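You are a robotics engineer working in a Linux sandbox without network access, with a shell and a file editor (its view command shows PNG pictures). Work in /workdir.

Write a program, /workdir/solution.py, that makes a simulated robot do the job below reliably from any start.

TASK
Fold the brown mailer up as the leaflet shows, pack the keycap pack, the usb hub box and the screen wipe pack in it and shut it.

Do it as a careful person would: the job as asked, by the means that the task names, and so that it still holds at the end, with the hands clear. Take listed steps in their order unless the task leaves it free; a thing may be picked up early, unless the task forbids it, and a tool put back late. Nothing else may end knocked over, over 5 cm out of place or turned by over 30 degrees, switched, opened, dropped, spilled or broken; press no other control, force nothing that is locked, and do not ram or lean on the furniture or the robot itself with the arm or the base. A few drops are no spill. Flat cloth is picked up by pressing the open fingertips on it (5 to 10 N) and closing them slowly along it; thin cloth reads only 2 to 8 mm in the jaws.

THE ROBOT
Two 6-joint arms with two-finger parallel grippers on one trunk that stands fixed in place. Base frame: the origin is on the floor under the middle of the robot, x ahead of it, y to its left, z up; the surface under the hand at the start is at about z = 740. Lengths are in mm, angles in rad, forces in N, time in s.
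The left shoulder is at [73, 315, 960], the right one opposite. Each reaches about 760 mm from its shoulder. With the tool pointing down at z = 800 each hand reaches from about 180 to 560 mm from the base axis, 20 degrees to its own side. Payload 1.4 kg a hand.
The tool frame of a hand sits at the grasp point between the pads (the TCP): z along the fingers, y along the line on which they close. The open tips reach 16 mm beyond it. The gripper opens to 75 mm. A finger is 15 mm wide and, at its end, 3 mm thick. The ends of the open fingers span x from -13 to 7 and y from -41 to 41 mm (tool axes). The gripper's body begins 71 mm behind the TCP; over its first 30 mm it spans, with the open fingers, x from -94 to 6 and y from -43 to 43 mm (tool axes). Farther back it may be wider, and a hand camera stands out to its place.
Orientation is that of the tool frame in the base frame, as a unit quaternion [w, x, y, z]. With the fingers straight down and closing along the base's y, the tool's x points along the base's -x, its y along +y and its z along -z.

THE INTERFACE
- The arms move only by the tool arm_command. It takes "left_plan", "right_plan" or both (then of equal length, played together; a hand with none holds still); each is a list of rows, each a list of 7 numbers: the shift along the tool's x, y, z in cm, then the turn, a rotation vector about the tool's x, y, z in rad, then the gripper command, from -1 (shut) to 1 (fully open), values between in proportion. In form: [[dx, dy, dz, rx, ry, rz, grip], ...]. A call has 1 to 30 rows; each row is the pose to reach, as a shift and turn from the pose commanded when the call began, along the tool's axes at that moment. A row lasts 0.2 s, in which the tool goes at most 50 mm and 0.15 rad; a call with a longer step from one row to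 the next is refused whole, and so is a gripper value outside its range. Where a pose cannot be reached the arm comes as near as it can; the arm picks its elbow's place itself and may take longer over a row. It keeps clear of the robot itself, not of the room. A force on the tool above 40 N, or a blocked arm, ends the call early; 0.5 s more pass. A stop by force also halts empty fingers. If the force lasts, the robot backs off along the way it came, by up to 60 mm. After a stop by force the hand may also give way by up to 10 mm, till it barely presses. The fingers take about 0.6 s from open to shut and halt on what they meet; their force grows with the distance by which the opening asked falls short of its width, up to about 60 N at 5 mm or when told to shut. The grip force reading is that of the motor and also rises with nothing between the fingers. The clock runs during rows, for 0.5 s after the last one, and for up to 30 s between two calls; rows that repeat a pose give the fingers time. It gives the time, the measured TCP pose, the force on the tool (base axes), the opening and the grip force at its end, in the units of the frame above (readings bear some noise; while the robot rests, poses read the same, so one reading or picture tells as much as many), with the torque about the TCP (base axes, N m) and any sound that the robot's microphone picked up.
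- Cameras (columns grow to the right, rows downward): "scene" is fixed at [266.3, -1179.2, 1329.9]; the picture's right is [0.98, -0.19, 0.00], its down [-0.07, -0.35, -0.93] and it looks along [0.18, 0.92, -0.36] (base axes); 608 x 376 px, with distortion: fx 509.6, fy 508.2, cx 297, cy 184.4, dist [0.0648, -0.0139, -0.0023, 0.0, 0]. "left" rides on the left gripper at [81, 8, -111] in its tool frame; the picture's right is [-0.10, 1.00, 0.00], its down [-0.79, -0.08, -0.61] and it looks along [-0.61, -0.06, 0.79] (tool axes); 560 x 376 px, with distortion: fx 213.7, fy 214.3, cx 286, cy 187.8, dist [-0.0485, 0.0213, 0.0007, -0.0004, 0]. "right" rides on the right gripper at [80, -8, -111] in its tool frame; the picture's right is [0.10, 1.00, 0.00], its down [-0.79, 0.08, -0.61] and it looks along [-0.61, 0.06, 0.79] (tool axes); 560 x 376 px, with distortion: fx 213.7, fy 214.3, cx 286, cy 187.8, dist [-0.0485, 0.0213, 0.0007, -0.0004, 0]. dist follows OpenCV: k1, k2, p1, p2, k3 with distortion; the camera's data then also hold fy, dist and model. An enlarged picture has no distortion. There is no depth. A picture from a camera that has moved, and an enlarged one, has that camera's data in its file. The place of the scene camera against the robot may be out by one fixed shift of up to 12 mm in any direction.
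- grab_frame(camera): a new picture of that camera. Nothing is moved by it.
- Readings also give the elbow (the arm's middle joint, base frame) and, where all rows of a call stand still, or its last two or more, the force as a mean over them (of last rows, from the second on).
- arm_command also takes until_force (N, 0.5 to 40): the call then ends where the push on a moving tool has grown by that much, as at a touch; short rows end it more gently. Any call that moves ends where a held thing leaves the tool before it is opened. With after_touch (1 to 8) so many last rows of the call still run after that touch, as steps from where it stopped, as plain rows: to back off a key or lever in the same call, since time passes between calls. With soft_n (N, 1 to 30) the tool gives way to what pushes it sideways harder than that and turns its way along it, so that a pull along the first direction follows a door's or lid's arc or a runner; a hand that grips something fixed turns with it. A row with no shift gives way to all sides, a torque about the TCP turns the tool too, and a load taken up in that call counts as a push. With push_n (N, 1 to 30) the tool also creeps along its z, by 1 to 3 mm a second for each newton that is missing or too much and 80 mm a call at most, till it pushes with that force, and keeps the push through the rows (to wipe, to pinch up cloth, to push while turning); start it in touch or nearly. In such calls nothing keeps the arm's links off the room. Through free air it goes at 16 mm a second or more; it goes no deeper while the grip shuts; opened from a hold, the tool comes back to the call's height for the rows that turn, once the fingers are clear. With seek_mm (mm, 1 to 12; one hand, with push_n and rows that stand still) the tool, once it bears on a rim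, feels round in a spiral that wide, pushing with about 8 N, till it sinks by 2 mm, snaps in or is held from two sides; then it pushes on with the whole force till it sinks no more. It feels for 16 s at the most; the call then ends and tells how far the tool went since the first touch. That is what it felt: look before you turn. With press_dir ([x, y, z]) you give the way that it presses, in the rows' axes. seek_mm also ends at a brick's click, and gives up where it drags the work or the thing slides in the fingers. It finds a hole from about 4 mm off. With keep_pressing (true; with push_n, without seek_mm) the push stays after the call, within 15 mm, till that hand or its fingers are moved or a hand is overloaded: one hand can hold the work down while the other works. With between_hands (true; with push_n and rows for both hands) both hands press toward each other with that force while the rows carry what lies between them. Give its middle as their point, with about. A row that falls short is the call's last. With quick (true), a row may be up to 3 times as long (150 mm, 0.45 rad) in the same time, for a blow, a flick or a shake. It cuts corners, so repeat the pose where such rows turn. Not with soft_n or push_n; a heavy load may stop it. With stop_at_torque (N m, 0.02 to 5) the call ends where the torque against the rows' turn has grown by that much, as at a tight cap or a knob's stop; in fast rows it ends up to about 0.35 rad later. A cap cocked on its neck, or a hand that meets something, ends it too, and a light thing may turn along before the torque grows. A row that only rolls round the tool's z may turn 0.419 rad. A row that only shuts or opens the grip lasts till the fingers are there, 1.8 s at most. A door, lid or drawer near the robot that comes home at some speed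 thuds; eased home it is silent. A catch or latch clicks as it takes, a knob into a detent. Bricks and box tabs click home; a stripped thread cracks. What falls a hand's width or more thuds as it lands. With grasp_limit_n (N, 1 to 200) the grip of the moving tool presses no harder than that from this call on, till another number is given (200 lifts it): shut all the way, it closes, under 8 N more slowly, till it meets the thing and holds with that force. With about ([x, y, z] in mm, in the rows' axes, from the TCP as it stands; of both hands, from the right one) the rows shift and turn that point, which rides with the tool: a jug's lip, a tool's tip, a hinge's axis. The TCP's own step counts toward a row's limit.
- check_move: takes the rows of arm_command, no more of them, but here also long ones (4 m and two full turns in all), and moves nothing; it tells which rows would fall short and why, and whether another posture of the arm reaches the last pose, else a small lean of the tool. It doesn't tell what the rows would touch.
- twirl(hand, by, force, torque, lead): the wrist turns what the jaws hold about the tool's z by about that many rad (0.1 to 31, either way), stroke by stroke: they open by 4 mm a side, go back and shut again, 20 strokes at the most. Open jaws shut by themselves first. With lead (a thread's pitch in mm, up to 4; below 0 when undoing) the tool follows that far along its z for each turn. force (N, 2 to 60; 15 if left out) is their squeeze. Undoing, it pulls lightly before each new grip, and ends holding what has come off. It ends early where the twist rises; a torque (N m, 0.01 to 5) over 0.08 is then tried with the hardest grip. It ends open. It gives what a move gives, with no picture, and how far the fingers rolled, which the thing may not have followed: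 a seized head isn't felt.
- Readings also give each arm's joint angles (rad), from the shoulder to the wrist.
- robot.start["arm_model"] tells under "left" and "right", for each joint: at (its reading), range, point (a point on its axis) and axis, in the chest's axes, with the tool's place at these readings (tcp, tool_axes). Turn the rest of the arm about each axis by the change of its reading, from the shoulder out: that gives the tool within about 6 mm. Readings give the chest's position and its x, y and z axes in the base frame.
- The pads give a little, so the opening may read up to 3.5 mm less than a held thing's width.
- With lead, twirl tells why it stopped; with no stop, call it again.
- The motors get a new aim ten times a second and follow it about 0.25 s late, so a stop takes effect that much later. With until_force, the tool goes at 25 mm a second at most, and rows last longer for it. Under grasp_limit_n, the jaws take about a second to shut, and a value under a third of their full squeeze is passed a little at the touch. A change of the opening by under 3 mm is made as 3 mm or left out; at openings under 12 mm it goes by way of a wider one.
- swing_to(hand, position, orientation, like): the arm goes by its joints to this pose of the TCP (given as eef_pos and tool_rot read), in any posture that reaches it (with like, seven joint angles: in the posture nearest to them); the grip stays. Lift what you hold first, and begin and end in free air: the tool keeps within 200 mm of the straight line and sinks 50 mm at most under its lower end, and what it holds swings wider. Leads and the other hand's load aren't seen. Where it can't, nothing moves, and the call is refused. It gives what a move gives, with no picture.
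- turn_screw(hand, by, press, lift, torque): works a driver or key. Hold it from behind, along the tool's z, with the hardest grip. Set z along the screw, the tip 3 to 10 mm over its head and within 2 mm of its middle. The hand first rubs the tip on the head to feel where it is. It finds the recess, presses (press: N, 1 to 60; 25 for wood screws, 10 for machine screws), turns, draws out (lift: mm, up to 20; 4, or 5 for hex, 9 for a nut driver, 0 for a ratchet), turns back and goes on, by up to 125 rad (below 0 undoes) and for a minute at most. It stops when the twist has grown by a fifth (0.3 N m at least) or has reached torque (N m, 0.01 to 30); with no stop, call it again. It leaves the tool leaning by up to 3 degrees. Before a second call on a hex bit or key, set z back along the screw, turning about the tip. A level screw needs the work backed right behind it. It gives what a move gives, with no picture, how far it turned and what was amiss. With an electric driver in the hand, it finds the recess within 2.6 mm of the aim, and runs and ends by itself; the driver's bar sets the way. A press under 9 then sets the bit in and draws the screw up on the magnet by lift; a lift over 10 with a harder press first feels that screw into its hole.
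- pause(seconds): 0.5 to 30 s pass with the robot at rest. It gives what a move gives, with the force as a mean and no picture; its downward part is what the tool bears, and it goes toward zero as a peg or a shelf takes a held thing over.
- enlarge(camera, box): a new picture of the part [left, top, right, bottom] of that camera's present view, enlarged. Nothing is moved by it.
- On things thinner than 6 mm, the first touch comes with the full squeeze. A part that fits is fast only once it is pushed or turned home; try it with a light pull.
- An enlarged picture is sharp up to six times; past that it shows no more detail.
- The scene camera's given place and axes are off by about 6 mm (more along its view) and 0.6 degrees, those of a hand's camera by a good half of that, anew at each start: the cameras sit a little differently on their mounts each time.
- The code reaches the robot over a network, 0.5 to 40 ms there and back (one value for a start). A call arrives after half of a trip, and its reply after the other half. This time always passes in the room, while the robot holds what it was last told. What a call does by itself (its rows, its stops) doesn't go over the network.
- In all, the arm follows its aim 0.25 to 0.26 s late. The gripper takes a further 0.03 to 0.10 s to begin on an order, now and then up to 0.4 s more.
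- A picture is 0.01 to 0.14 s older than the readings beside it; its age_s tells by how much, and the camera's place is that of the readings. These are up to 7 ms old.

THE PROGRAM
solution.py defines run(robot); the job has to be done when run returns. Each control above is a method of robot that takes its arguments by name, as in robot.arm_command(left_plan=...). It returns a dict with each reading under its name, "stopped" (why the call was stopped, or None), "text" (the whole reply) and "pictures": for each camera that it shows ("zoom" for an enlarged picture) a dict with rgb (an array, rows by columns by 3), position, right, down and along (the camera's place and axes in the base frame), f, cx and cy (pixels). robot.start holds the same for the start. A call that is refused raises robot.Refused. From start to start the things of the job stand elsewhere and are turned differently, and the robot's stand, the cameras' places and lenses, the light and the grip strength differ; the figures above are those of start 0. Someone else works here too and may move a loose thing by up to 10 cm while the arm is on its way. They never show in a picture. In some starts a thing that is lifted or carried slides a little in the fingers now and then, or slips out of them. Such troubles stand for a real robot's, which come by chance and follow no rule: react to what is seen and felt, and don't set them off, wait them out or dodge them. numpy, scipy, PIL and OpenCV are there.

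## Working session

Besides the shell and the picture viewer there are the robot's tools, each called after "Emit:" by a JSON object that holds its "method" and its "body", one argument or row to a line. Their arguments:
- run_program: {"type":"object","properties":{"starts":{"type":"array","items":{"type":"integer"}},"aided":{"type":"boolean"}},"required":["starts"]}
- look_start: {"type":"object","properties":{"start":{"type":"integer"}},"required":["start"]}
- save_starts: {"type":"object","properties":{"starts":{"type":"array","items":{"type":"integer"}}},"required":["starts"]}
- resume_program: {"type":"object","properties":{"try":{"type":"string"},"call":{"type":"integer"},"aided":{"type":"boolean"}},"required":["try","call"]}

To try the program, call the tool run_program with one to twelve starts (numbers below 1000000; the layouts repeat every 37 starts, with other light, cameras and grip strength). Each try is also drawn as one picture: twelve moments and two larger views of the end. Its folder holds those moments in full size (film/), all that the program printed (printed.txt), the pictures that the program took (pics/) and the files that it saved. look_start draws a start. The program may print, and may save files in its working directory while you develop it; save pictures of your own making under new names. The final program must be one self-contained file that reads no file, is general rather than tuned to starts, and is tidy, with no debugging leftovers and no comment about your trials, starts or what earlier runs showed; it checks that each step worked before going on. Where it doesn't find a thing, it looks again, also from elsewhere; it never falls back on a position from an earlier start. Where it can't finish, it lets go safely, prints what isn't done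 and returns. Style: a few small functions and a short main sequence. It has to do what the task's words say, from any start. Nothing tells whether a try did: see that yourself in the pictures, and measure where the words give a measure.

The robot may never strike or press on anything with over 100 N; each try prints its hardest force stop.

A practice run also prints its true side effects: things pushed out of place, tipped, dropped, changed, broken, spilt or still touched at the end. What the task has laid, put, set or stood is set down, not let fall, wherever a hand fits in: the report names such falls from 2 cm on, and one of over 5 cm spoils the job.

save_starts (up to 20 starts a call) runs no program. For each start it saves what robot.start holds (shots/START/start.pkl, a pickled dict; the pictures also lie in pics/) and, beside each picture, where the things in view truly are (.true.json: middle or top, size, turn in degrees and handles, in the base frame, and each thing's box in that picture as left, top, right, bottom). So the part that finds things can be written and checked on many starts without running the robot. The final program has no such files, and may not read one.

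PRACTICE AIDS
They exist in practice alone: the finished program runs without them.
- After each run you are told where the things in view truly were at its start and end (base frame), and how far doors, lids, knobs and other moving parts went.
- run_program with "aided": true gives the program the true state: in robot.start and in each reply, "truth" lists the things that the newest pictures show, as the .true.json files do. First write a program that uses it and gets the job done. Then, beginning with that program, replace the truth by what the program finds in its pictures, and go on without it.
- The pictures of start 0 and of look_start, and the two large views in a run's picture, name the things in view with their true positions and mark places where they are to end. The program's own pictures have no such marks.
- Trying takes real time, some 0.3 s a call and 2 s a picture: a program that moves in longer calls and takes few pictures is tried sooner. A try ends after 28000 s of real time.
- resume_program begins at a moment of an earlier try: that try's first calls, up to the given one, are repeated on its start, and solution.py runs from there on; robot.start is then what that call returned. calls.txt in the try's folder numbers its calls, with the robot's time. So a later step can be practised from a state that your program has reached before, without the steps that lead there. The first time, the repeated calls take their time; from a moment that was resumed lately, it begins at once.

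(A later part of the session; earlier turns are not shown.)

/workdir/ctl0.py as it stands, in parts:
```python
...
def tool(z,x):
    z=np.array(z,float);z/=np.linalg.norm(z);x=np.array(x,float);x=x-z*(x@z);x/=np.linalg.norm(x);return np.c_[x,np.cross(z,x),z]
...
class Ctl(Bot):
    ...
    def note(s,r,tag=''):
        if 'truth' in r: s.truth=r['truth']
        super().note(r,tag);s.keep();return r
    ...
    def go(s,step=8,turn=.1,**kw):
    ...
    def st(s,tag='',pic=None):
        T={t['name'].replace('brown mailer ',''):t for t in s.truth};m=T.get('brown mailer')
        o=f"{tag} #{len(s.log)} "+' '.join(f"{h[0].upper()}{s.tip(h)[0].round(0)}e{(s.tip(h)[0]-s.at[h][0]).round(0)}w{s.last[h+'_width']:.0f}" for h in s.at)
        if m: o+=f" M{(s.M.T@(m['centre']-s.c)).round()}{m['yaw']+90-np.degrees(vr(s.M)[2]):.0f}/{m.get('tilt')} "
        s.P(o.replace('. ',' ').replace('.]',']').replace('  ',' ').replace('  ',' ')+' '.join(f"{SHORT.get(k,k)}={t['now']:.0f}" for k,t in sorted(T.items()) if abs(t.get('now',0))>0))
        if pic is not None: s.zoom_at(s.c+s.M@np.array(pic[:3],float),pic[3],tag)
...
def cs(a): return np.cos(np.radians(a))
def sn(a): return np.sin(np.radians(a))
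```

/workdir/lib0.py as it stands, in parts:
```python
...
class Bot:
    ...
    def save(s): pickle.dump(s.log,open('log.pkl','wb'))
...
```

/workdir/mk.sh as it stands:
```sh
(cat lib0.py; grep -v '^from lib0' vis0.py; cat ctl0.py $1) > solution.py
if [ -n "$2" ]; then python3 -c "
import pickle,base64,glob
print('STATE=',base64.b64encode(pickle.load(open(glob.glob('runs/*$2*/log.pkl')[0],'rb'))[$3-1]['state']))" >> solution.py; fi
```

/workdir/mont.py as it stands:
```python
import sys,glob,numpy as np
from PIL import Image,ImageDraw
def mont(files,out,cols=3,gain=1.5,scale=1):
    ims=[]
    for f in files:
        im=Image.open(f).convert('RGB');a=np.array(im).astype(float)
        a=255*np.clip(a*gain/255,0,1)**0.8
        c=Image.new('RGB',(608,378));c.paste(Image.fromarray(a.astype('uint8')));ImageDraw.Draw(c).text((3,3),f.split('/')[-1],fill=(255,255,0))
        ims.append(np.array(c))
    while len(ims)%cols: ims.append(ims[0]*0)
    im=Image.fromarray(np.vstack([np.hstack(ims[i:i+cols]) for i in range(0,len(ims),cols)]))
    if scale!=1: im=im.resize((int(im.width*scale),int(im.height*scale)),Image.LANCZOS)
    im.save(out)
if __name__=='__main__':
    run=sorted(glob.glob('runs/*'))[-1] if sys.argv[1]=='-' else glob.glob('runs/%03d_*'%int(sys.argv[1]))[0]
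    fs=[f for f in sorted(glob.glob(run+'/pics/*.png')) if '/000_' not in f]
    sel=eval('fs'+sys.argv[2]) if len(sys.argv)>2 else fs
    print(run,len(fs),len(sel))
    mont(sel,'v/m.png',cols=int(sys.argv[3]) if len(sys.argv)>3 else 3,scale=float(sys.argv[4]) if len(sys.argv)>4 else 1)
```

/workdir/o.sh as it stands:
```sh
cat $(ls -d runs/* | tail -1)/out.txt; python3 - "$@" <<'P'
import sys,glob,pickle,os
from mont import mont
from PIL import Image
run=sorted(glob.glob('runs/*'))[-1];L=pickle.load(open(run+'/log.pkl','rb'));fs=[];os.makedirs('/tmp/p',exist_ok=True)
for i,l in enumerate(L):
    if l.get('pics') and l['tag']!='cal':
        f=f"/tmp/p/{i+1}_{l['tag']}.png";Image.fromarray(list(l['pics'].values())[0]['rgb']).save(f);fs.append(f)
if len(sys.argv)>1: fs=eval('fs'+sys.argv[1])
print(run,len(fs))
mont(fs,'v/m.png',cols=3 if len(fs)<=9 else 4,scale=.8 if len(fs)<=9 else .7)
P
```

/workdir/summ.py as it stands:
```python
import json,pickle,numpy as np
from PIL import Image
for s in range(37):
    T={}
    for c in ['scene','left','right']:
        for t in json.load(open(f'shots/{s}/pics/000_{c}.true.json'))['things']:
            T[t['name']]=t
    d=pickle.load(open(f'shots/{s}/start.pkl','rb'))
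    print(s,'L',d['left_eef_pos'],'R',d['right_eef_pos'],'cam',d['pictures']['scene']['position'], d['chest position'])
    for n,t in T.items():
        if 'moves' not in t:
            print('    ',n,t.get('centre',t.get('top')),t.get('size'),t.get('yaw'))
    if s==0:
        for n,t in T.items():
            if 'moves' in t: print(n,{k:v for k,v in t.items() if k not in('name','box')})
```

View /workdir/start0/pics/000_scene.png

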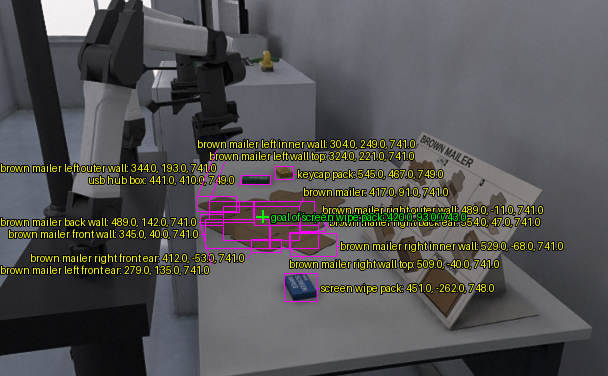

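```bash
cd /workdir && python3 summ.py; ls runs; ls v; ls runs/012*; cat runs/012*/out.txt; cat shots/14/pics/000_scene.true.json | head -c 3000
```

```text
0 L [202.0, 520.9, 981.0] R [272.0, -43.1, 986.7] cam [  266.3 -1179.2  1329.9] [0.1, -0.0, 960.0]
     brown mailer [417.0, 91.0, 741.0] [186.0, 113.0, 3.0] -55.0
     keycap pack [545.0, 467.0, 749.0] [70.0, 45.0, 18.0] 97.0
     brown mailer inside [420.0, 93.0, 743.0] [142.0, 86.0] -55.0
     usb hub box [441.0, 410.0, 749.0] [90.0, 40.0, 18.0] 167.0
     screen wipe pack [451.0, -262.0, 748.0] [75.0, 50.0, 16.0] -85.0
brown mailer front wall {'centre': [345.0, 40.0, 741.0], 'moves': 'turns', 'axis': [-0.58, 0.82, 0.0], 'pivot': [370.0, 58.0, 741.0], 'now': 0.0, 'shut_open': [90.0, 0.0]}
brown mailer right front ear {'centre': [412.0, -53.0, 741.0], 'handles': [[427.0, -67.0, 741.0]], 'moves': 'turns', 'axis': [-0.82, -0.58, 0.0], 'pivot': [396.0, -34.0, 741.0], 'now': -0.0, 'shut_open': [90.0, 0.0]}
brown mailer left front ear {'centre': [279.0, 135.0, 741.0], 'handles': [[271.0, 153.0, 741.0]], 'moves': 'turns', 'axis': [0.82, 0.58, 0.0], 'pivot': [292.0, 113.0, 741.0], 'now': -0.0, 'shut_open': [90.0, 0.0]}
brown mailer right outer wall {'centre': [489.0, -11.0, 741.0], 'moves': 'turns', 'axis': [-0.82, -0.58, 0.0], 'pivot': [470.0, 15.0, 741.0], 'now': -0.0, 'shut_open': [90.0, 0.0]}
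brown mailer left outer wall {'centre': [344.0, 193.0, 741.0], 'moves': 'turns', 'axis': [0.82, 0.58, 0.0], 'pivot': [363.0, 167.0, 741.0], 'now': -0.0, 'shut_open': [90.0, 0.0]}
brown mailer right wall top {'centre': [509.0, -40.0, 741.0], 'moves': 'turns', 'axis': [-0.82, -0.58, 0.0], 'pivot': [507.0, -37.0, 741.0], 'now': 0.0, 'shut_open': [90.0, 0.0]}
brown mailer left wall top {'centre': [324.0, 221.0, 741.0], 'moves': 'turns', 'axis': [0.82, 0.58, 0.0], 'pivot': [326.0, 218.0, 741.0], 'now': 0.0, 'shut_open': [90.0, 0.0]}
brown mailer right inner wall {'centre': [529.0, -68.0, 741.0], 'handles': [[542.0, -87.0, 741.0]], 'moves': 'turns', 'axis': [-0.82, -0.58, 0.0], 'pivot': [511.0, -42.0, 741.0], 'now': 0.0, 'shut_open': [90.0, 0.0]}
brown mailer back wall {'centre': [489.0, 142.0, 741.0], 'moves': 'turns', 'axis': [0.58, -0.82, 0.0], 'pivot': [463.0, 123.0, 741.0], 'now': -0.0, 'shut_open': [90.0, 0.0]}
brown mailer left inner wall {'centre': [304.0, 249.0, 741.0], 'handles': [[291.0, 268.0, 741.0]], 'moves': 'turns', 'axis': [0.82, 0.58, 0.0], 'pivot': [322.0, 224.0, 741.0], 'now': 0.0, 'shut_open': [90.0, 0.0]}
brown mailer right back ear {'centre': [554.0, 47.0, 741.0], 'handles': [[562.0, 29.0, 741.0]], 'moves': 'turns', 'axis': [-0.82, -0.58, 0.0], 'pivot': [541.0, 69.0, 741.0], 'now': 0.0, 'shut_open': [90.0, 0.0]}
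1 L [280.9, 188.2, 1007.9] R [271.6, -24.8, 949.7] cam [ 435.6  892.3 1234.3] [-0.2, 0.0, 960.1]
     brown mailer [352.0, 75.0, 741.0] [186.0, 113.0, 3.0] -113.0
     keycap pack [330.0, 350.0, 749.0] [70.0, 45.0, 18.0] 110.0
     brown mailer inside [356.0, 73.0, 743.0] [142.0, 86.0] -113.0
     usb hub box [564.0, 232.0, 749.0] [90.0, 40.0, 18.0] -51.0
     screen wipe pack [311.0, -206.0, 748.0] [75.0, 50.0, 16.0] -58.0
2 L [259.8, 86.3, 1003.7] R [289.4, -164.9, 981.1] cam [ 166.1 -982.  1258.9] [-0.0, -0.0, 959.9]
     brown mailer [394.0, -67.0, 741.0] [186.0, 113.0, 3.0] -90.0
     keycap pack [548.0, 165.0, 749.0] [70.0, 45.0, 18.0] 105.0
     brown mailer inside [398.0, -67.0, 743.0] [142.0, 86.0] -90.0
     usb hub box [361.0, 228.0, 749.0] [90.0, 40.0, 18.0] -171.0
     screen wipe pack [433.0, -435.0, 748.0] [75.0, 50.0, 16.0] 17.0
3 L [357.9, 169.1, 949.6] R [295.1, -159.4, 991.6] cam [ -28.3 -935.3 1270.5] [0.0, -0.2, 960.0]
     brown mailer [285.0, -14.0, 741.0] [186.0, 113.0, 3.0] -98.0
     keycap pack [581.0, 126.0, 749.0] [70.0, 45.0, 18.0] 141.0
     brown mailer inside [289.0, -15.0, 743.0] [142.0, 86.0] -98.0
     usb hub box [545.0, 299.0, 749.0] [90.0, 40.0, 18.0] -90.0
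     screen wipe pack [439.0, -396.0, 748.0] [75.0, 50.0, 16.0] -138.0
4 L [301.0, 314.6, 985.1] R [272.6, -41.4, 988.8] cam [  -15.9 -1116.2  1367. ] [0.1, 0.1, 960.1]
     brown mailer [369.0, 91.0, 741.0] [186.0, 113.0, 3.0] -113.0
     keycap pack [344.0, 385.0, 749.0] [70.0, 45.0, 18.0] -81.0
     brown mailer inside [372.0, 90.0, 743.0] [142.0, 86.0] -113.0
     usb hub box [434.0, 449.0, 749.0] [90.0, 40.0, 18.0] -98.0
     screen wipe pack [433.0, -243.0, 748.0] [75.0, 50.0, 16.0] -10.0
5 L [305.2, 252.9, 948.5] R [268.6, -57.6, 1005.8] cam [ 465.3 -962.5 1104.8] [0.1, -0.1, 959.8]
     brown mailer [318.0, 34.0, 741.0] [186.0, 113.0, 3.0] -76.0
     keycap pack [299.0, 450.0, 749.0] [70.0, 45.0, 18.0] 86.0
     brown mailer inside [322.0, 35.0, 743.0] [142.0, 86.0] -76.0
     usb hub box [481.0, 305.0, 749.0] [90.0, 40.0, 18.0] -106.0
     screen wipe pack [330.0, -261.0, 748.0] [75.0, 50.0, 16.0] -169.0
6 L [252.5, 305.8, 948.2] R [272.3, -16.4, 949.9] cam [ 168.7 -842.1 1153.1] [0.1, 0.2, 959.9]
     brown mailer [407.0, 160.0, 741.0] [186.0, 113.0, 3.0] -91.0
     keycap pack [463.0, 480.0, 749.0] [70.0, 45.0, 18.0] 34.0
     brown mailer inside [411.0, 160.0, 743.0] [142.0, 86.0] -91.0
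     usb hub box [563.0, 423.0, 749.0] [90.0, 40.0, 18.0] -76.0
     screen wipe pack [529.0, -239.0, 748.0] [75.0, 50.0, 16.0] -3.0
7 L [180.0, 522.9, 1017.6] R [268.7, 4.3, 951.4] cam [ 273.4 -836.  1169. ] [-0.2, -0.1, 960.0]
     brown mailer [435.0, 86.0, 741.0] [186.0, 113.0, 3.0] -71.0
     keycap pack [426.0, 543.0, 749.0] [70.0, 45.0, 18.0] 11.0
     brown mailer inside [439.0, 87.0, 743.0] [142.0, 86.0] -71.0
     usb hub box [528.0, 454.0, 749.0] [90.0, 40.0, 18.0] 16.0
     screen wipe pack [348.0, -188.0, 748.0] [75.0, 50.0, 16.0] 2.0
8 L [286.0, 174.6, 994.9] R [270.3, -24.6, 949.8] cam [ 231.1 -958.  1172. ] [0.1, -0.1, 959.9]
     brown mailer [329.0, 48.0, 741.0] [186.0, 113.0, 3.0] -79.0
     keycap pack [270.0, 400.0, 749.0] [70.0, 45.0, 18.0] -84.0
     brown mailer inside [333.0, 49.0, 743.0] [142.0, 86.0] -79.0
     usb hub box [512.0, 308.0, 749.0] [90.0, 40.0, 18.0] 122.0
     screen wipe pack [261.0, -370.0, 748.0] [75.0, 50.0, 16.0] -110.0
9 L [272.9, 32.7, 978.7] R [307.1, -254.4, 1022.5] cam [ 208.7  689.4 1251.3] [0.0, -0.1, 959.9]
     brown mailer [347.0, -132.0, 741.0] [186.0, 113.0, 3.0] -69.0
     keycap pack [342.0, 213.0, 749.0] [70.0, 45.0, 18.0] -80.0
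     brown mailer inside [351.0, -130.0, 743.0] [142.0, 86.0] -69.0
     usb hub box [554.0, 131.0, 749.0] [90.0, 40.0, 18.0] 38.0
     screen wipe pack [299.0, -442.0, 748.0] [75.0, 50.0, 16.0] 63.0
10 L [298.5, 146.4, 969.2] R [316.8, -99.1, 949.9] cam [ 183.9  894.4 1254.4] [0.1, 0.0, 960.2]
     brown mailer [384.0, -7.0, 741.0] [186.0, 113.0, 3.0] -64.0
     keycap pack [316.0, 349.0, 749.0] [70.0, 45.0, 18.0] -91.0
     brown mailer inside [387.0, -5.0, 743.0] [142.0, 86.0] -64.0
     usb hub box [592.0, 289.0, 749.0] [90.0, 40.0, 18.0] -4.0
     screen wipe pack [345.0, -249.0, 748.0] [75.0, 50.0, 16.0] -147.0
11 L [290.6, 270.0, 949.2] R [270.4, -22.6, 950.7] cam [  336.7 -1314.2  1214.4] [0.0, 0.0, 960.0]
     brown mailer [367.0, 120.0, 741.0] [186.0, 113.0, 3.0] -116.0
     keycap pack [573.0, 384.0, 749.0] [70.0, 45.0, 18.0] 118.0
     brown mailer inside [370.0, 119.0, 743.0] [142.0, 86.0] -116.0
     usb hub box [390.0, 382.0, 749.0] [90.0, 40.0, 18.0] 26.0
     screen wipe pack [540.0, -187.0, 748.0] [75.0, 50.0, 16.0] 28.0
12 L [326.8, 224.8, 999.6] R [264.6, -69.5, 999.8] cam [ 163.4  -90.3 1868.7] [-0.0, 0.0, 960.1]
     brown mailer [264.0, 27.0, 741.0] [186.0, 113.0, 3.0] -89.0
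     keycap pack [340.0, 427.0, 749.0] [70.0, 45.0, 18.0] -26.0
     brown mailer inside [268.0, 27.0, 743.0] [142.0, 86.0] -89.0
     usb hub box [489.0, 207.0, 749.0] [90.0, 40.0, 18.0] -4.0
     screen wipe pack [330.0, -285.0, 748.0] [75.0, 50.0, 16.0] 158.0
13 L [278.5, 372.7, 1016.6] R [264.0, 50.0, 951.7] cam [   97.4 -1228.5  1307.7] [0.2, -0.0, 960.0]
     brown mailer [252.0, 142.0, 741.0] [186.0, 113.0, 3.0] -108.0
     keycap pack [276.0, 456.0, 749.0] [70.0, 45.0, 18.0] 101.0
     brown mailer inside [256.0, 141.0, 743.0] [142.0, 86.0] -108.0
     usb hub box [453.0, 468.0, 749.0] [90.0, 40.0, 18.0] 100.0
     screen wipe pack [282.0, -236.0, 748.0] [75.0, 50.0, 16.0] -68.0
14 L [252.5, 474.8, 1011.1] R [317.0, -106.7, 949.3] cam [-107.8 -895.4 1162.5] [-0.0, 0.0, 959.9]
     brown mailer [391.0, -1.0, 741.0] [186.0, 113.0, 3.0] -85.0
     keycap pack [450.0, 319.0, 749.0] [70.0, 45.0, 18.0] -15.0
     brown mailer inside [395.0, -1.0, 743.0] [142.0, 86.0] -85.0
     usb hub box [552.0, 203.0, 749.0] [90.0, 40.0, 18.0] -135.0
     screen wipe pack [459.0, -332.0, 748.0] [75.0, 50.0, 16.0] -82.0
15 L [346.9, 399.9, 949.0] R [269.1, 46.6, 951.3] cam [ 337.6 -885.9 1065.1] [0.1, 0.1, 960.2]
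     brown mailer [367.0, 189.0, 741.0] [186.0, 113.0, 3.0] -102.0
     keycap pack [327.0, 544.0, 749.0] [70.0, 45.0, 18.0] -23.0
     brown mailer inside [371.0, 188.0, 743.0] [142.0, 86.0] -102.0
     usb hub box [267.0, 378.0, 749.0] [90.0, 40.0, 18.0] -6.0
     screen wipe pack [357.0, -328.0, 748.0] [75.0, 50.0, 16.0] 71.0
16 L [346.4, 253.4, 949.2] R [324.7, -77.5, 951.3] cam [   44.6 -1222.5  1304.6] [0.0, -0.1, 960.0]
     brown mailer [339.0, 23.0, 741.0] [186.0, 113.0, 3.0] -122.0
     keycap pack [425.0, 435.0, 749.0] [70.0, 45.0, 18.0] 73.0
     brown mailer inside [343.0, 20.0, 743.0] [142.0, 86.0] -122.0
     usb hub box [249.0, 349.0, 749.0] [90.0, 40.0, 18.0] -95.0
     screen wipe pack [273.0, -367.0, 748.0] [75.0, 50.0, 16.0] 82.0
17 L [274.0, 21.5, 952.2] R [366.7, -294.3, 949.7] cam [ 186.8  763.2 1129.4] [0.0, -0.0, 960.0]
     brown mailer [300.0, -132.0, 741.0] [186.0, 113.0, 3.0] -70.0
     keycap pack [249.0, 213.0, 749.0] [70.0, 45.0, 18.0] 20.0
     brown mailer inside [304.0, -131.0, 743.0] [142.0, 86.0] -70.0
     usb hub box [436.0, 147.0, 749.0] [90.0, 40.0, 18.0] 71.0
     screen wipe pack [332.0, -454.0, 748.0] [75.0, 50.0, 16.0] 136.0
18 L [252.9, 298.1, 1000.4] R [270.3, 23.5, 974.7] cam [ 196.5 -865.7 1269.3] [0.2, 0.0, 960.1]
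     brown mailer [319.0, 189.0, 741.0] [186.0, 113.0, 3.0] -122.0
     keycap pack [248.0, 448.0, 749.0] [70.0, 45.0, 18.0] -40.0
     brown mailer inside [322.0, 187.0, 743.0] [142.0, 86.0] -122.0
     usb hub box [339.0, 442.0, 749.0] [90.0, 40.0, 18.0] -83.0
     screen wipe pack [420.0, -283.0, 748.0] [75.0, 50.0, 16.0] -122.0
19 L [275.0, 284.0, 948.1] R [269.2, -3.5, 951.0] cam [   67.7 -1241.3  1241. ] [-0.0, 0.1, 960.0]
     brown mailer [456.0, 152.0, 741.0] [186.0, 113.0, 3.0] -70.0
     keycap pack [347.0, 487.0, 749.0] [70.0, 45.0, 18.0] -76.0
     brown mailer inside [460.0, 153.0, 743.0] [142.0, 86.0] -70.0
     usb hub box [501.0, 441.0, 749.0] [90.0, 40.0, 18.0] -42.0
     screen wipe pack [380.0, -176.0, 748.0] [75.0, 50.0, 16.0] 103.0
20 L [294.2, 166.5, 997.6] R [270.3, -53.2, 949.7] cam [ 170.9  866.7 1134.3] [-0.1, -0.1, 960.0]
     brown mailer [407.0, 30.0, 741.0] [186.0, 113.0, 3.0] -112.0
     keycap pack [674.0, 283.0, 749.0] [70.0, 45.0, 18.0] 84.0
     brown mailer inside [411.0, 28.0, 743.0] [142.0, 86.0] -112.0
     usb hub box [539.0, 389.0, 749.0] [90.0, 40.0, 18.0] 108.0
     screen wipe pack [472.0, -356.0, 748.0] [75.0, 50.0, 16.0] 135.0
21 L [348.0, 184.7, 948.9] R [310.3, -116.1, 991.3] cam [  -25.8 -1259.2  1293.7] [-0.2, -0.1, 960.0]
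     brown mailer [394.0, -56.0, 741.0] [186.0, 113.0, 3.0] -103.0
     keycap pack [418.0, 252.0, 749.0] [70.0, 45.0, 18.0] -151.0
     brown mailer inside [398.0, -57.0, 743.0] [142.0, 86.0] -103.0
     usb hub box [517.0, 360.0, 749.0] [90.0, 40.0, 18.0] -142.0
     screen wipe pack [378.0, -433.0, 748.0] [75.0, 50.0, 16.0] 152.0
22 L [360.5, 164.9, 950.2] R [315.0, -103.8, 949.8] cam [  50.1 -869.6 1150.7] [-0.1, -0.1, 960.0]
     brown mailer [364.0, -45.0, 741.0] [186.0, 113.0, 3.0] -126.0
     keycap pack [312.0, 177.0, 749.0] [70.0, 45.0, 18.0] 174.0
     brown mailer inside [367.0, -47.0, 743.0] [142.0, 86.0] -126.0
     usb hub box [451.0, 283.0, 749.0] [90.0, 40.0, 18.0] -73.0
     screen wipe pack [393.0, -349.0, 748.0] [75.0, 50.0, 16.0] -38.0
23 L [285.3, 179.8, 999.2] R [266.8, -28.9, 950.8] cam [ 130.2 -997.8 1156.4] [-0.0, -0.2, 959.9]
     brown mailer [244.0, 30.0, 741.0] [186.0, 113.0, 3.0] -92.0
     keycap pack [443.0, 276.0, 749.0] [70.0, 45.0, 18.0] 10.0
     brown mailer inside [248.0, 30.0, 743.0] [142.0, 86.0] -92.0
     usb hub box [230.0, 393.0, 749.0] [90.0, 40.0, 18.0] 49.0
     screen wipe pack [319.0, -311.0, 748.0] [75.0, 50.0, 16.0] 65.0
24 L [278.4, 275.5, 968.1] R [271.8, -32.7, 951.7] cam [  89.6 1307.6 1449.7] [0.0, 0.1, 960.0]
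     brown mailer [408.0, 74.0, 741.0] [186.0, 113.0, 3.0] -57.0
     keycap pack [245.0, 457.0, 749.0] [70.0, 45.0, 18.0] -69.0
     brown mailer inside [412.0, 76.0, 743.0] [142.0, 86.0] -57.0
     usb hub box [414.0, 381.0, 749.0] [90.0, 40.0, 18.0] 176.0
     screen wipe pack [265.0, -221.0, 748.0] [75.0, 50.0, 16.0] -48.0
25 L [262.5, 66.1, 1010.1] R [345.4, -199.0, 948.8] cam [  411.1 -1065.9  1076.4] [-0.1, -0.1, 959.8]
     brown mailer [339.0, -49.0, 741.0] [186.0, 113.0, 3.0] -118.0
     keycap pack [276.0, 275.0, 749.0] [70.0, 45.0, 18.0] 6.0
     brown mailer inside [343.0, -51.0, 743.0] [142.0, 86.0] -118.0
     usb hub box [533.0, 168.0, 749.0] [90.0, 40.0, 18.0] -134.0
     screen wipe pack [351.0, -462.0, 748.0] [75.0, 50.0, 16.0] 9.0
26 L [220.9, 608.5, 950.5] R [270.0, 14.9, 951.0] cam [ -52.7  879.  1304.6] [-0.1, -0.1, 960.1]
     brown mailer [299.0, 115.0, 741.0] [186.0, 113.0, 3.0] -92.0
     keycap pack [310.0, 457.0, 749.0] [70.0, 45.0, 18.0] 155.0
     brown mailer inside [303.0, 115.0, 743.0] [142.0, 86.0] -92.0
     usb hub box [478.0, 419.0, 749.0] [90.0, 40.0, 18.0] 125.0
     screen wipe pack [400.0, -356.0, 748.0] [75.0, 50.0, 16.0] 120.0
27 L [212.2, 515.5, 1002.1] R [270.7, -53.8, 985.7] cam [ -22.3 -656.5 1095.6] [0.0, 0.1, 960.1]
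     brown mailer [443.0, 89.0, 741.0] [186.0, 113.0, 3.0] -72.0
     keycap pack [496.0, 443.0, 749.0] [70.0, 45.0, 18.0] 73.0
     brown mailer inside [447.0, 90.0, 743.0] [142.0, 86.0] -72.0
     usb hub box [599.0, 349.0, 749.0] [90.0, 40.0, 18.0] 87.0
     screen wipe pack [429.0, -260.0, 748.0] [75.0, 50.0, 16.0] 69.0
28 L [340.4, 201.5, 949.5] R [265.4, -62.2, 998.0] cam [ 170.4 -940.  1223.6] [-0.2, -0.1, 960.1]
     brown mailer [452.0, 23.0, 741.0] [186.0, 113.0, 3.0] -83.0
     keycap pack [581.0, 314.0, 749.0] [70.0, 45.0, 18.0] 97.0
     brown mailer inside [456.0, 24.0, 743.0] [142.0, 86.0] -83.0
     usb hub box [397.0, 313.0, 749.0] [90.0, 40.0, 18.0] -120.0
     screen wipe pack [483.0, -351.0, 748.0] [75.0, 50.0, 16.0] 161.0
29 L [322.1, 528.1, 950.1] R [304.3, -133.8, 978.6] cam [ -28.  -757.1 1294.2] [-0.0, -0.1, 960.0]
     brown mailer [474.0, -75.0, 741.0] [186.0, 113.0, 3.0] -52.0
     keycap pack [514.0, 391.0, 749.0] [70.0, 45.0, 18.0] 54.0
     brown mailer inside [477.0, -73.0, 743.0] [142.0, 86.0] -52.0
     usb hub box [442.0, 264.0, 749.0] [90.0, 40.0, 18.0] 109.0
     screen wipe pack [421.0, -374.0, 748.0] [75.0, 50.0, 16.0] 60.0
     headphones [400.0, 800.0, 1037.0] [165.0, 183.0, 73.0] 80.0
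30 L [321.9, 81.7, 950.5] R [297.3, -151.1, 1007.4] cam [  -96.3 -1256.   1276. ] [0.1, 0.1, 960.2]
     brown mailer [451.0, -116.0, 741.0] [186.0, 113.0, 3.0] -68.0
     keycap pack [369.0, 294.0, 749.0] [70.0, 45.0, 18.0] 120.0
     brown mailer inside [454.0, -115.0, 743.0] [142.0, 86.0] -68.0
     usb hub box [550.0, 187.0, 749.0] [90.0, 40.0, 18.0] 81.0
     screen wipe pack [390.0, -384.0, 748.0] [75.0, 50.0, 16.0] -22.0
31 L [350.9, 238.4, 998.7] R [323.6, -69.7, 950.6] cam [  90.   847.6 1157.4] [0.2, -0.1, 960.0]
     brown mailer [413.0, 28.0, 741.0] [186.0, 113.0, 3.0] -104.0
     keycap pack [355.0, 322.0, 749.0] [70.0, 45.0, 18.0] -61.0
     brown mailer inside [417.0, 27.0, 743.0] [142.0, 86.0] -104.0
     usb hub box [489.0, 380.0, 749.0] [90.0, 40.0, 18.0] -112.0
     screen wipe pack [314.0, -271.0, 748.0] [75.0, 50.0, 16.0] 34.0
32 L [304.0, 148.5, 992.4] R [358.4, -162.1, 950.1] cam [  378.4 -1480.8  1115.8] [0.0, 0.1, 960.0]
     brown mailer [426.0, -71.0, 741.0] [186.0, 113.0, 3.0] -68.0
     keycap pack [303.0, 219.0, 749.0] [70.0, 45.0, 18.0] -98.0
     brown mailer inside [429.0, -70.0, 743.0] [142.0, 86.0] -68.0
     usb hub box [566.0, 328.0, 749.0] [90.0, 40.0, 18.0] 76.0
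     screen wipe pack [400.0, -458.0, 748.0] [75.0, 50.0, 16.0] -153.0
33 L [349.5, 330.7, 951.2] R [269.1, -4.5, 953.0] cam [  51.5  909.3 1205.5] [-0.0, 0.2, 960.1]
     brown mailer [302.0, 63.0, 741.0] [186.0, 113.0, 3.0] -104.0
     keycap pack [471.0, 281.0, 749.0] [70.0, 45.0, 18.0] -146.0
     brown mailer inside [305.0, 62.0, 743.0] [142.0, 86.0] -104.0
     usb hub box [298.0, 453.0, 749.0] [90.0, 40.0, 18.0] -16.0
     screen wipe pack [274.0, -289.0, 748.0] [75.0, 50.0, 16.0] 171.0
34 L [337.1, 209.5, 949.5] R [268.0, -65.7, 985.8] cam [ 414.9 -914.4 1095. ] [0.0, -0.1, 959.9]
     brown mailer [484.0, 17.0, 741.0] [186.0, 113.0, 3.0] -62.0
     keycap pack [434.0, 484.0, 749.0] [70.0, 45.0, 18.0] -12.0
     brown mailer inside [488.0, 19.0, 743.0] [142.0, 86.0] -62.0
     usb hub box [556.0, 374.0, 749.0] [90.0, 40.0, 18.0] -171.0
     screen wipe pack [499.0, -349.0, 748.0] [75.0, 50.0, 16.0] -117.0
35 L [317.8, 537.9, 951.3] R [307.5, -125.0, 950.3] cam [  100.3 -1281.2  1148.8] [-0.1, -0.1, 960.1]
     brown mailer [470.0, -18.0, 741.0] [186.0, 113.0, 3.0] -83.0
     keycap pack [504.0, 336.0, 749.0] [70.0, 45.0, 18.0] -79.0
     brown mailer inside [474.0, -18.0, 743.0] [142.0, 86.0] -83.0
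     usb hub box [655.0, 256.0, 749.0] [90.0, 40.0, 18.0] 149.0
     screen wipe pack [420.0, -410.0, 748.0] [75.0, 50.0, 16.0] 85.0
     headphones [350.0, 850.0, 1037.0] [165.0, 183.0, 73.0] 80.0
36 L [333.0, 219.8, 949.6] R [321.6, -75.8, 949.7] cam [  40.7 -891.8 1142.1] [0.1, 0.1, 960.0]
     brown mailer [399.0, 17.0, 741.0] [186.0, 113.0, 3.0] -81.0
     keycap pack [319.0, 364.0, 749.0] [70.0, 45.0, 18.0] -158.0
     brown mailer inside [403.0, 17.0, 743.0] [142.0, 86.0] -81.0
     usb hub box [352.0, 497.0, 749.0] [90.0, 40.0, 18.0] -47.0
     screen wipe pack [378.0, -368.0, 748.0] [75.0, 50.0, 16.0] -28.0
003_start12
004_start14
005_start14
006_start9
007_start14
007_start28
008_start14
009_start14
010_start14
011_start14
012_start14
H.npy
V.pkl
leaf.png
m.png
m0.png
m1.png
rect.npy
tile.png
tile2.png
calls.txt
film
film.png
log.pkl
out.txt
pics
printed.txt
solution.py
in #11 L[11 65 4]e[-4 5 0]w70 R[ -1 -226 1]e[-1 0 0]w0 M[-0 0 1]0/0 
 up #12 L[11 65 4]e[-4 5 0]w70 R[ -0 -223 3]e[-0 2 0]w0 M[-0 0 1]0/0 ro=0 rt=0
 up #13 L[11 65 4]e[-4 5 0]w70 R[ 1 -222 15]e[1 2 0]w0 M[-0 0 1]0/0 ri=3 ro=3 rt=3
 up #14 L[11 65 4]e[-4 5 0]w70 R[ -0 -218 34]e[-0 -0 -1]w0 M[-0 0 1]0/0 ri=7 ro=8 rt=8
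 up #15 L[11 64 5]e[-4 4 1]w70 R[ 2 -204 46]e[2 1 1]w0 M[-0 0 1]0/0 ri=-0 ro=0 rt=-0
 up #17 L[11 64 5]e[-4 4 1]w70 R[ 0 -177 49]e[0 8 4]w0 M[-0 0 1]0/0 ri=-0 ro=0 rt=-0
 up #19 L[11 64 5]e[-4 4 1]w70 R[ 1 -156 42]e[1 4 2]w0 M[-0 0 1]0/0 ri=-0 ro=0 rt=-0
 up #21 L[11 64 5]e[-4 4 1]w70 R[ -2 -131 36]e[-2 4 1]w0 M[-0 0 1]0/0 ri=-0 ro=0 rt=-0
push60 #23 L[11 64 5]e[-4 4 1]w70 R[ -4 -118 42]e[-4 2 -1]w0 M[-0 0 1]0/0 ri=-0 ro=0 rt=-0
[6.5, -0.9, -4.2] [0.07, 0.06, 0.08]
rel #25 L[11 64 5]e[-4 4 1]w70 R[ -1 -201 24]e[-1 -1 -1]w0 M[-0 0 1]0/0 ri=-0 ro=0 rt=-0
wait #26 L[11 64 5]e[-4 4 1]w70 R[ -1 -202 24]e[-1 -2 -1]w0 M[-0 0 1]0/0 ri=-0 ro=0 rt=-0
wait #27 L[11 64 5]e[-4 4 1]w70 R[ -1 -202 24]e[-1 -2 -1]w0 M[-0 0 1]0/0 ri=-0 ro=0 rt=-0
push90 #28 L[11 64 5]e[-4 4 1]w70 R[ -2 -96 48]e[-2 -0 -1]w0 M[-0 0 1]0/0 ri=-0 ro=0 rt=-0
[6.4, 0.5, -2.8] [0.07, 0.03, 0.05]
rel #30 L[11 64 5]e[-4 4 1]w70 R[ 0 -200 25]e[ 0 -0 -0]w0 M[-0 0 1]0/0 ri=-0 ro=0 rt=-0
wait #31 L[11 64 5]e[-4 4 1]w70 R[ -1 -201 24]e[-1 -1 -1]w0 M[-0 0 1]0/0 ri=-0 ro=0 rt=-0
wait #32 L[11 64 5]e[-4 4 1]w70 R[ -1 -201 24]e[-1 -1 -1]w0 M[-0 0 1]0/0 ri=-0 ro=0 rt=-0
push115 #33 L[12 65 5]e[-3 5 1]w70 R[ -0 -76 44]e[-0 -0 -0]w0 M[-0 0 1]0/0 ri=-0 ro=0 rt=-0
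[1.2, -1.2, 3.6] [0.05, 0.11, 0.05]
rel #35 L[12 65 5]e[-3 5 1]w70 R[ -1 -201 24]e[-1 -1 -1]w0 M[-0 0 1]0/0 ri=-0 ro=0 rt=-0
wait #36 L[12 65 5]e[-3 5 1]w70 R[ -1 -201 24]e[-1 -1 -1]w0 M[-0 0 1]0/0 ri=-0 ro=0 rt=-0
wait #37 L[12 65 5]e[-3 5 1]w70 R[ -1 -201 24]e[-1 -1 -1]w0 M[-0 0 1]0/0 ri=-0 ro=0 rt=-0
push135 #39 L[12 65 5]e[-3 5 1]w70 R[ -3 -64 32]e[-3 -2 -3]w0 M[-0 0 1]0/0 ri=-0 ro=0 rt=-0
[-1.7, -2.4, 3.6] [0.05, 0.11, 0.04]
rel #41 L[12 65 5]e[-3 5 1]w70 R[ -0 -200 25]e[-0 0 0]w0 M[-0 0 1]0/0 ri=-0 ro=0 rt=-0
wait #42 L[12 65 5]e[-3 5 1]w70 R[ -1 -200 25]e[-1 0 0]w0 M[-0 0 1]0/0 ri=-0 ro=0 rt=-0
wait #43 L[12 64 5]e[-3 4 1]w70 R[ -1 -200 25]e[-1 0 0]w0 M[-0 -1 1]0/0 ri=-0 ro=0 rt=-0
end #43 L[12 64 5]e[-3 4 1]w70 R[ -1 -200 25]e[-1 0 0]w0 M[-0 -1 1]0/0 ri=-0 ro=0 rt=-0
{"time_s": 0.0, "things": [{"name": "brown mailer", "centre": [391.0, -1.0, 741.0], "size": [186.0, 113.0, 3.0], "yaw": -85.0, "tilt": 0, "foot_top_z": [740.0, 743.0], "box": [154, 220, 250, 261]}, {"name": "keycap pack", "centre": [450.0, 319.0, 749.0], "size": [70.0, 45.0, 18.0], "yaw": -15.0, "tilt": 0, "foot_top_z": [740.0, 758.0], "box": [144, 188, 175, 202]}, {"name": "brown mailer inside", "top": [395.0, -1.0, 743.0], "size": [142.0, 86.0], "yaw": -85.0}, {"name": "usb hub box", "centre": [552.0, 203.0, 749.0], "size": [90.0, 40.0, 18.0], "yaw": -135.0, "tilt": 0, "foot_top_z": [740.0, 758.0], "box": [204, 189, 227, 206]}, {"name": "screen wipe pack", "centre": [459.0, -332.0, 748.0], "size": [75.0, 50.0, 16.0], "yaw": -82.0, "tilt": 0, "foot_top_z": [740.0, 756.0], "box": [308, 267, 360, 298]}, {"name": "brown mailer right front ear", "centre": [314.0, -123.0, 741.0], "handles": [[320.0, -142.0, 741.0]], "moves": "turns", "axis": [-1.0, -0.08, 0.0], "pivot": [310.0, -98.0, 741.0], "now": -0.0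, "shut_open": [90.0, 0.0], "box": [176, 259, 218, 276]}, {"name": "brown mailer right outer wall", "centre": [402.0, -126.0, 741.0], "moves": "turns", "axis": [-1.0, -0.08, 0.0], "pivot": [399.0, -94.0, 741.0], "now": -0.0, "shut_open": [90.0, 0.0], "box": [205, 243, 272, 271]}, {"name": "brown mailer front wall", "centre": [304.0, -9.0, 741.0], "moves": "turns", "axis": [-0.08, 1.0, 0.0], "pivot": [335.0, -6.0, 741.0], "now": -0.0, "shut_open": [90.0, 0.0], "box": [128, 233, 204, 270]}, {"name": "brown mailer right wall top", "centre": [404.0, -161.0, 741.0], "moves": "turns", "axis": [-1.0, -0.08, 0.0], "pivot": [404.0, -157.0, 741.0], "now": 0.0, "shut_open": [90.0, 0.0], "box": [227, 252, 271, 271]}, {"name": "brown mailer right inner wall", "centre": [407.0, -195.0, 741.0], "handles": [[409.0, -218.0, 741.0]], "moves": "turns", "axis": [-1.0, -0.08, 0.0], "pivot": [405.0, -164.0, 741.0], "now": 0.0, "shut_open": [90.0, 0.0], "box": [229, 253, 293, 282]}, {"name": "brown mailer right back ear", "centre": [487.0, -109.0, 741.0], "handles": [[485.0, -128.0, 741.0]], "moves": "turns", "axis": [-1.0, -0.08, 0.0], "pivot": [487.0, -84.0, 741.0], "now": 0.0, "shut_open": [90.0, 0.0], "box": [250, 235, 282, 250]}, {"name": "brown mailer back wall", "centre": [479.0, 6.0, 741.0], "moves": "turns", "axis": [0.08, -1.0, 0.0], "pivot": [447.0, 3.0, 741.0], "now": -0.0, "shut_open": [90.0, 0.0], "box": [199, 214, 272, 242]}, {"name": "brown mailer left front ear", "centre": [295.0, 106.0, 741.0], "handles": [[297.0, 126.0, 741.0]], "moves": "turns", "axis": [1.0, 0.08, 0.0], "pivot": [295.0, 81.0, 741.0], "now": -0.0, "shut_open": [90.0, 0.0], "box": [123, 228, 154, 242]}, {"name": "brown mailer left outer wall", "centre": [381.0, 123.0, 741.0], "moves": "turns", "axis": [1.0,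 0.08, 0.0], "pivot": [383.0, 92.0, 741.0], "now": -0.0, "shut_open": [90.0, 0.0], "box": [139, 214, 198, 233]}, {"name": "brown mailer right lid wing", "centre": [574.0, -92.0, 741.0],
```

View /workdir/shots/14/pics/000_scene.png

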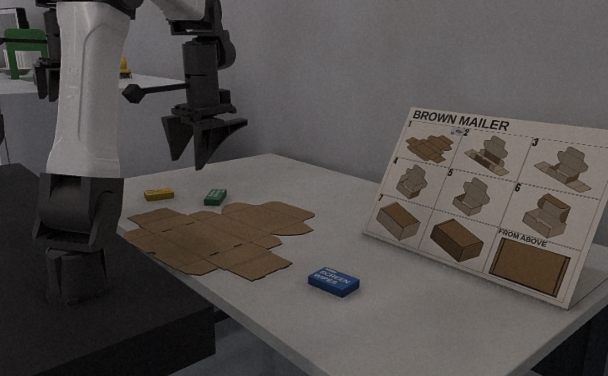

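View /workdir/v/leaf.png

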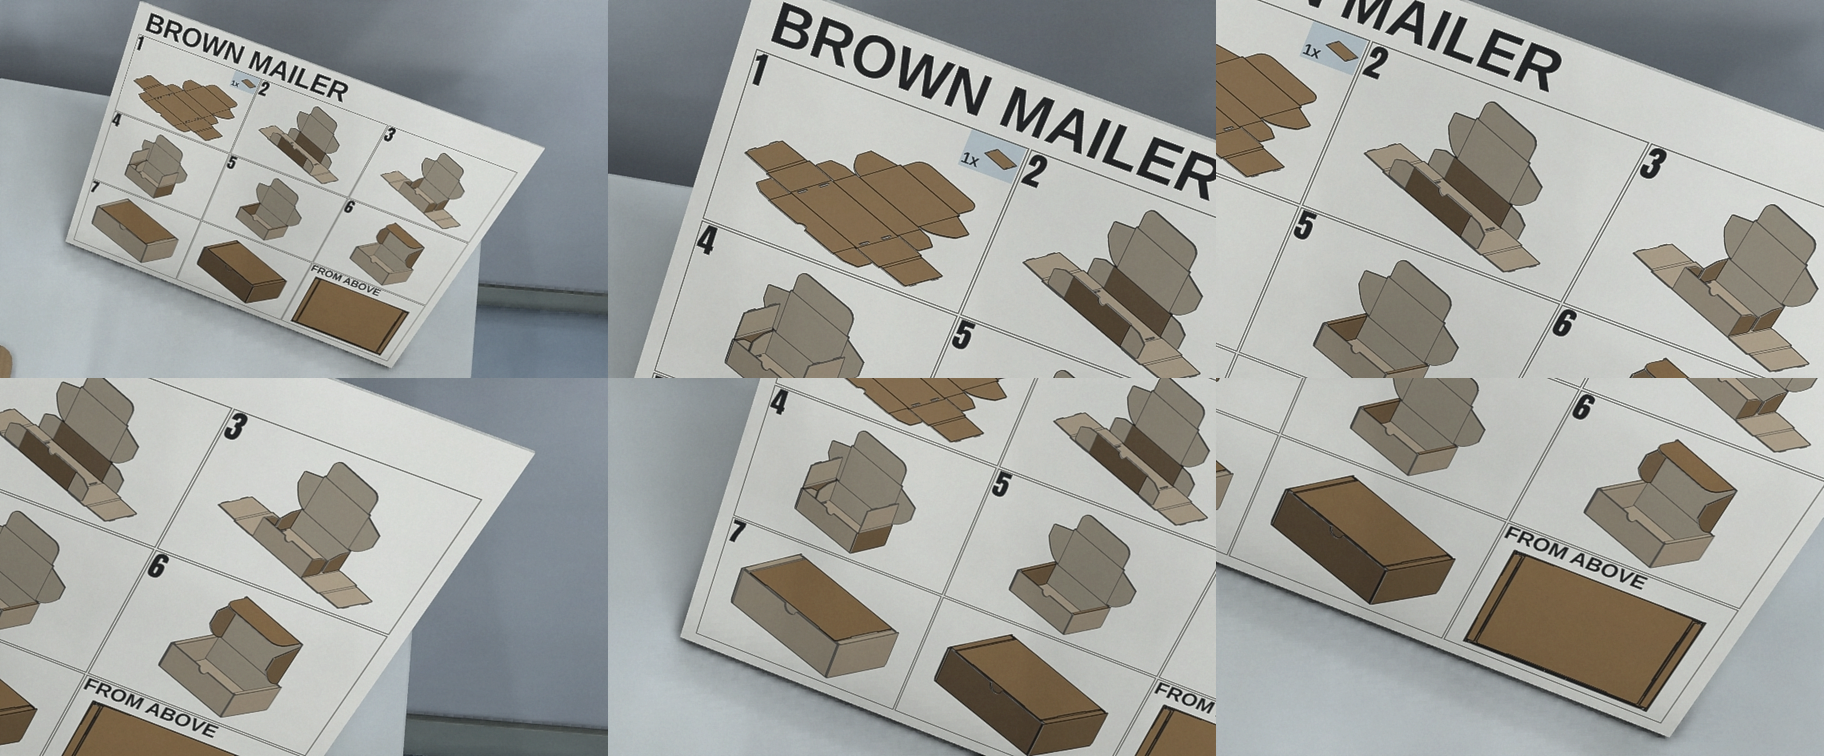

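```bash
cd /workdir && cat > e8.py <<'E'
def run(robot):
    b=Ctl(robot)
    try:
        b.go(left=[([0,50,25],),([-70,60,25],tool([0,-.5,-1],[0,1,0]),70),([-70,60,4],),([-70,60,4],None,None,[0,0,-10])])
        RR=lambda l:tool([0,sn(l),-cs(l)],[-1,0,0])
        U=-85
        b.go(right=[([0,-238,25],RR(0),0),([U,-155,25],)],step=12)
        b.go(right=[([U,-152,1],),([U,-152,1],None,None,[0,0,-2]),([U,-145,1],None,None,[0,2,-2]),([U,-145,1],None,None,[0,4,-2]),([U,-145,1],None,None,[0,4,-1])],step=4);b.st('in')
        b.go(right=([U,-145,3],None,None,[0,4,0]),step=1);b.st('  up')
        pt=lambda a,r:[U,-90-r*cs(a),1+r*sn(a)]
        for A in(10,20,30,40,50,60):
            b.go(right=(pt(A,54),RR(-A*.3),None,[0,4*cs(A),-3*sn(A)]),step=3);b.st(f'  up{A}',[U,-130,30,70] if A%20==0 else None)
        b.go(right=([U,-170,50],RR(0)),step=8);b.st('rel',[U,-130,30,70])
        for t in(2,20): b.note(robot.pause(seconds=t));b.st('wait')
    finally: b.save()
E
sh mk.sh e8.py 009 8
```

```text
(no output)
```

Emit:
{"method": "resume_program", "body": {
  "try": "009_start14",
  "call": 8,
  "aided": true
}}

```text
start 14: the program ran to its end; ended at 52 s after 17 calls; force stops 0; side effects: parcel is still touched; parcel front is still touched; picture: runs/013_start14/film.png
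truly, at the start (base frame, mm): brown mailer middle [391.0, -1.0, 741.0], turned -85.0 degrees; keycap pack middle [450.0, 319.0, 749.0], turned -15.0 degrees; brown mailer inside top [395.0, -1.0, 743.0], turned -85.0 degrees; usb hub box middle [552.0, 203.0, 749.0], turned -135.0 degrees; screen wipe pack middle [459.0, -332.0, 748.0], turned -82.0 degrees; brown mailer right front ear middle [314.0, -123.0, 741.0], turned to -0.0 degrees (shut 90.0, open 0.0); brown mailer right outer wall middle [402.0, -126.0, 741.0], turned to -0.0 degrees (shut 90.0, open 0.0); brown mailer front wall middle [304.0, -9.0, 741.0], turned to -0.0 degrees (shut 90.0, open 0.0); brown mailer right wall top middle [404.0, -161.0, 741.0], turned to 0.0 degrees (shut 90.0, open 0.0); brown mailer right inner wall middle [407.0, -195.0, 741.0], turned to 0.0 degrees (shut 90.0, open 0.0); brown mailer right back ear middle [487.0, -109.0, 741.0], turned to 0.0 degrees (shut 90.0, open 0.0); brown mailer back wall middle [479.0, 6.0, 741.0], turned to -0.0 degrees (shut 90.0, open 0.0); brown mailer left front ear middle [295.0, 106.0, 741.0], turned to -0.0 degrees (shut 90.0, open 0.0); brown mailer left outer wall middle [381.0, 123.0, 741.0], turned to -0.0 degrees (shut 90.0, open 0.0); brown mailer right lid wing middle [574.0, -92.0, 741.0], turned to 0.0 degrees (shut 90.0, open 0.0); brown mailer left wall top middle [378.0, 158.0, 741.0], turned to 0.0 degrees (shut 90.0, open 0.0)
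truly, at the end (base frame, mm): brown mailer middle [391.0, -1.0, 742.0], turned -85.0 degrees; keycap pack middle [450.0, 319.0, 749.0], turned -15.0 degrees; brown mailer inside top [395.0, -1.0, 743.0], turned -85.0 degrees; usb hub box middle [552.0, 203.0, 749.0], turned -135.0 degrees; screen wipe pack middle [459.0, -332.0, 748.0], turned -82.0 degrees; brown mailer left front ear middle [295.0, 106.0, 741.0], turned to 0.1 degrees (shut 90.0, open 0.0); brown mailer right front ear middle [314.0, -120.0, 753.0], turned to 27.6 degrees (shut 90.0, open 0.0); brown mailer front wall middle [304.0, -9.0, 741.0], turned to -0.1 degrees (shut 90.0, open 0.0); brown mailer left outer wall middle [381.0, 123.0, 741.0], turned to 0.0 degrees (shut 90.0, open 0.0); brown mailer right wall top middle [404.0, -161.0, 742.0], turned to -0.0 degrees (shut 90.0, open 0.0); brown mailer right inner wall middle [407.0, -195.0, 742.0], turned to -0.0 degrees (shut 90.0, open 0.0); brown mailer right outer wall middle [401.0, -126.0, 742.0], turned to -0.0 degrees (shut 90.0, open 0.0); brown mailer left wall top middle [378.0, 158.0, 742.0], turned to -0.0 degrees (shut 90.0, open 0.0); brown mailer left inner wall middle [375.0, 192.0, 742.0], turned to -0.0 degrees (shut 90.0, open 0.0); brown mailer left back ear middle [468.0, 120.0, 742.0], turned to 0.0 degrees (shut 90.0, open 0.0); brown mailer back wall middle [479.0, 6.0, 742.0], turned to -0.0 degrees (shut 90.0, open 0.0)
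truly, parts that move: brown mailer right front ear turns from 90 (shut) to 0 (open) degrees: -0 at the start, -0 to 61 on the way, 27.6 at the end; brown mailer right outer wall turns from 90 (shut) to 0 (open) degrees: -0 at the start, -0 to -0 on the way, -0 at the end; brown mailer front wall turns from 90 (shut) to 0 (open) degrees: -0 at the start, -0.1 to -0 on the way, -0.1 at the end; brown mailer right wall top turns from 90 (shut) to 0 (open) degrees: 0 at the start, 0 to 0 on the way, -0 at the end; brown mailer right inner wall turns from 90 (shut) to 0 (open) degrees: 0 at the start, 0 to 0 on the way, -0 at the end; brown mailer right back ear turns from 90 (shut) to 0 (open) degrees: 0 at the start, 0 to 0 on the way, 0 at the end; brown mailer back wall turns from 90 (shut) to 0 (open) degrees: -0 at the start, -0 to -0 on the way, -0 at the end; brown mailer left front ear turns from 90 (shut) to 0 (open) degrees: -0 at the start, -0 to 0.1 on the way, 0.1 at the end
```

```bash
cd /workdir && sh o.sh
```

```text
in #11 L[-74 64 5]e[-4 4 1]w70 R[ -85 -145 1]e[-0 0 0]w0 M[-0 0 2]0/0 
 up #12 L[-74 64 5]e[-4 4 1]w70 R[ -85 -144 3]e[ 0 1 -0]w0 M[-0 0 2]0/0 rfe=2
 up10 #13 L[-74 64 5]e[-4 4 1]w70 R[ -84 -143 9]e[ 1 -0 -2]w0 M[-0 0 2]0/0 F=-0 rfe=8
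 up20 #14 L[-74 64 5]e[-4 4 1]w70 R[ -85 -143 17]e[ 0 -2 -3]w0 M[-0 0 2]0/0 F=-0 rfe=17
 up30 #16 L[-74 64 5]e[-4 4 1]w70 R[ -84 -138 26]e[ 1 -2 -2]w0 M[-0 0 2]0/0 F=-0 rfe=29
 up40 #17 L[-74 64 5]e[-4 4 1]w70 R[ -85 -134 33]e[ 0 -3 -2]w0 M[-0 0 2]0/0 F=-0 rfe=39
 up50 #19 L[-74 64 5]e[-4 4 1]w70 R[ -84 -128 40]e[ 1 -3 -2]w0 M[-0 0 2]0/0 rfe=50
 up60 #20 L[-74 64 5]e[-4 4 1]w70 R[ -83 -121 46]e[ 2 -4 -1]w0 M[-0 0 2]0/0 lfe=0 rfe=61
rel #22 L[-75 63 6]e[-5 3 2]w70 R[ -85 -170 50]e[-0 -0 -0]w0 M[-0 0 2]0/0 F=-0 lfe=0 rfe=28
wait #24 L[-75 63 6]e[-5 3 2]w70 R[ -85 -169 49]e[-0 1 -1]w0 M[-0 0 2]0/0 F=-0 lfe=0 rfe=28
wait #25 L[-75 63 6]e[-5 3 2]w70 R[ -85 -169 49]e[-0 1 -1]w0 M[-0 0 2]0/0 F=-0 lfe=0 rfe=28
runs/013_start14 4
```

```bash
cd /workdir && cat > e9.py <<'E'
def run(robot):
    b=Ctl(robot)
    try:
        RR=lambda l:tool([0,sn(l),-cs(l)],[-1,0,0])
        U=-85
        b.go(right=[([U,-160,6],RR(45),0),([U,-130,6],)],step=8);b.st('under')
        pt=lambda a,r,t=5:[U,-90-r*cs(a)-t*sn(a),1+r*sn(a)-t*cs(a)]
        for A in(45,75,90,105,120,120,135,150):
            b.go(right=[(pt(a,38),RR(45)) for a in np.arange(max(25,A-70),A+1,10)]+[(pt(A,38),)],step=6);b.st(f'push{A}',[U,-100,30,70] if A%30==0 else None)
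            b.go(right=[(pt(a,38),RR(45)) for a in np.arange(A,max(19,A-75),-5)],step=8);b.st('rel')
        for t in(2,20): b.note(robot.pause(seconds=t));b.st('wait')
    finally: b.save()
E
sh mk.sh e9.py 013 23
```

```text
(no output)
```

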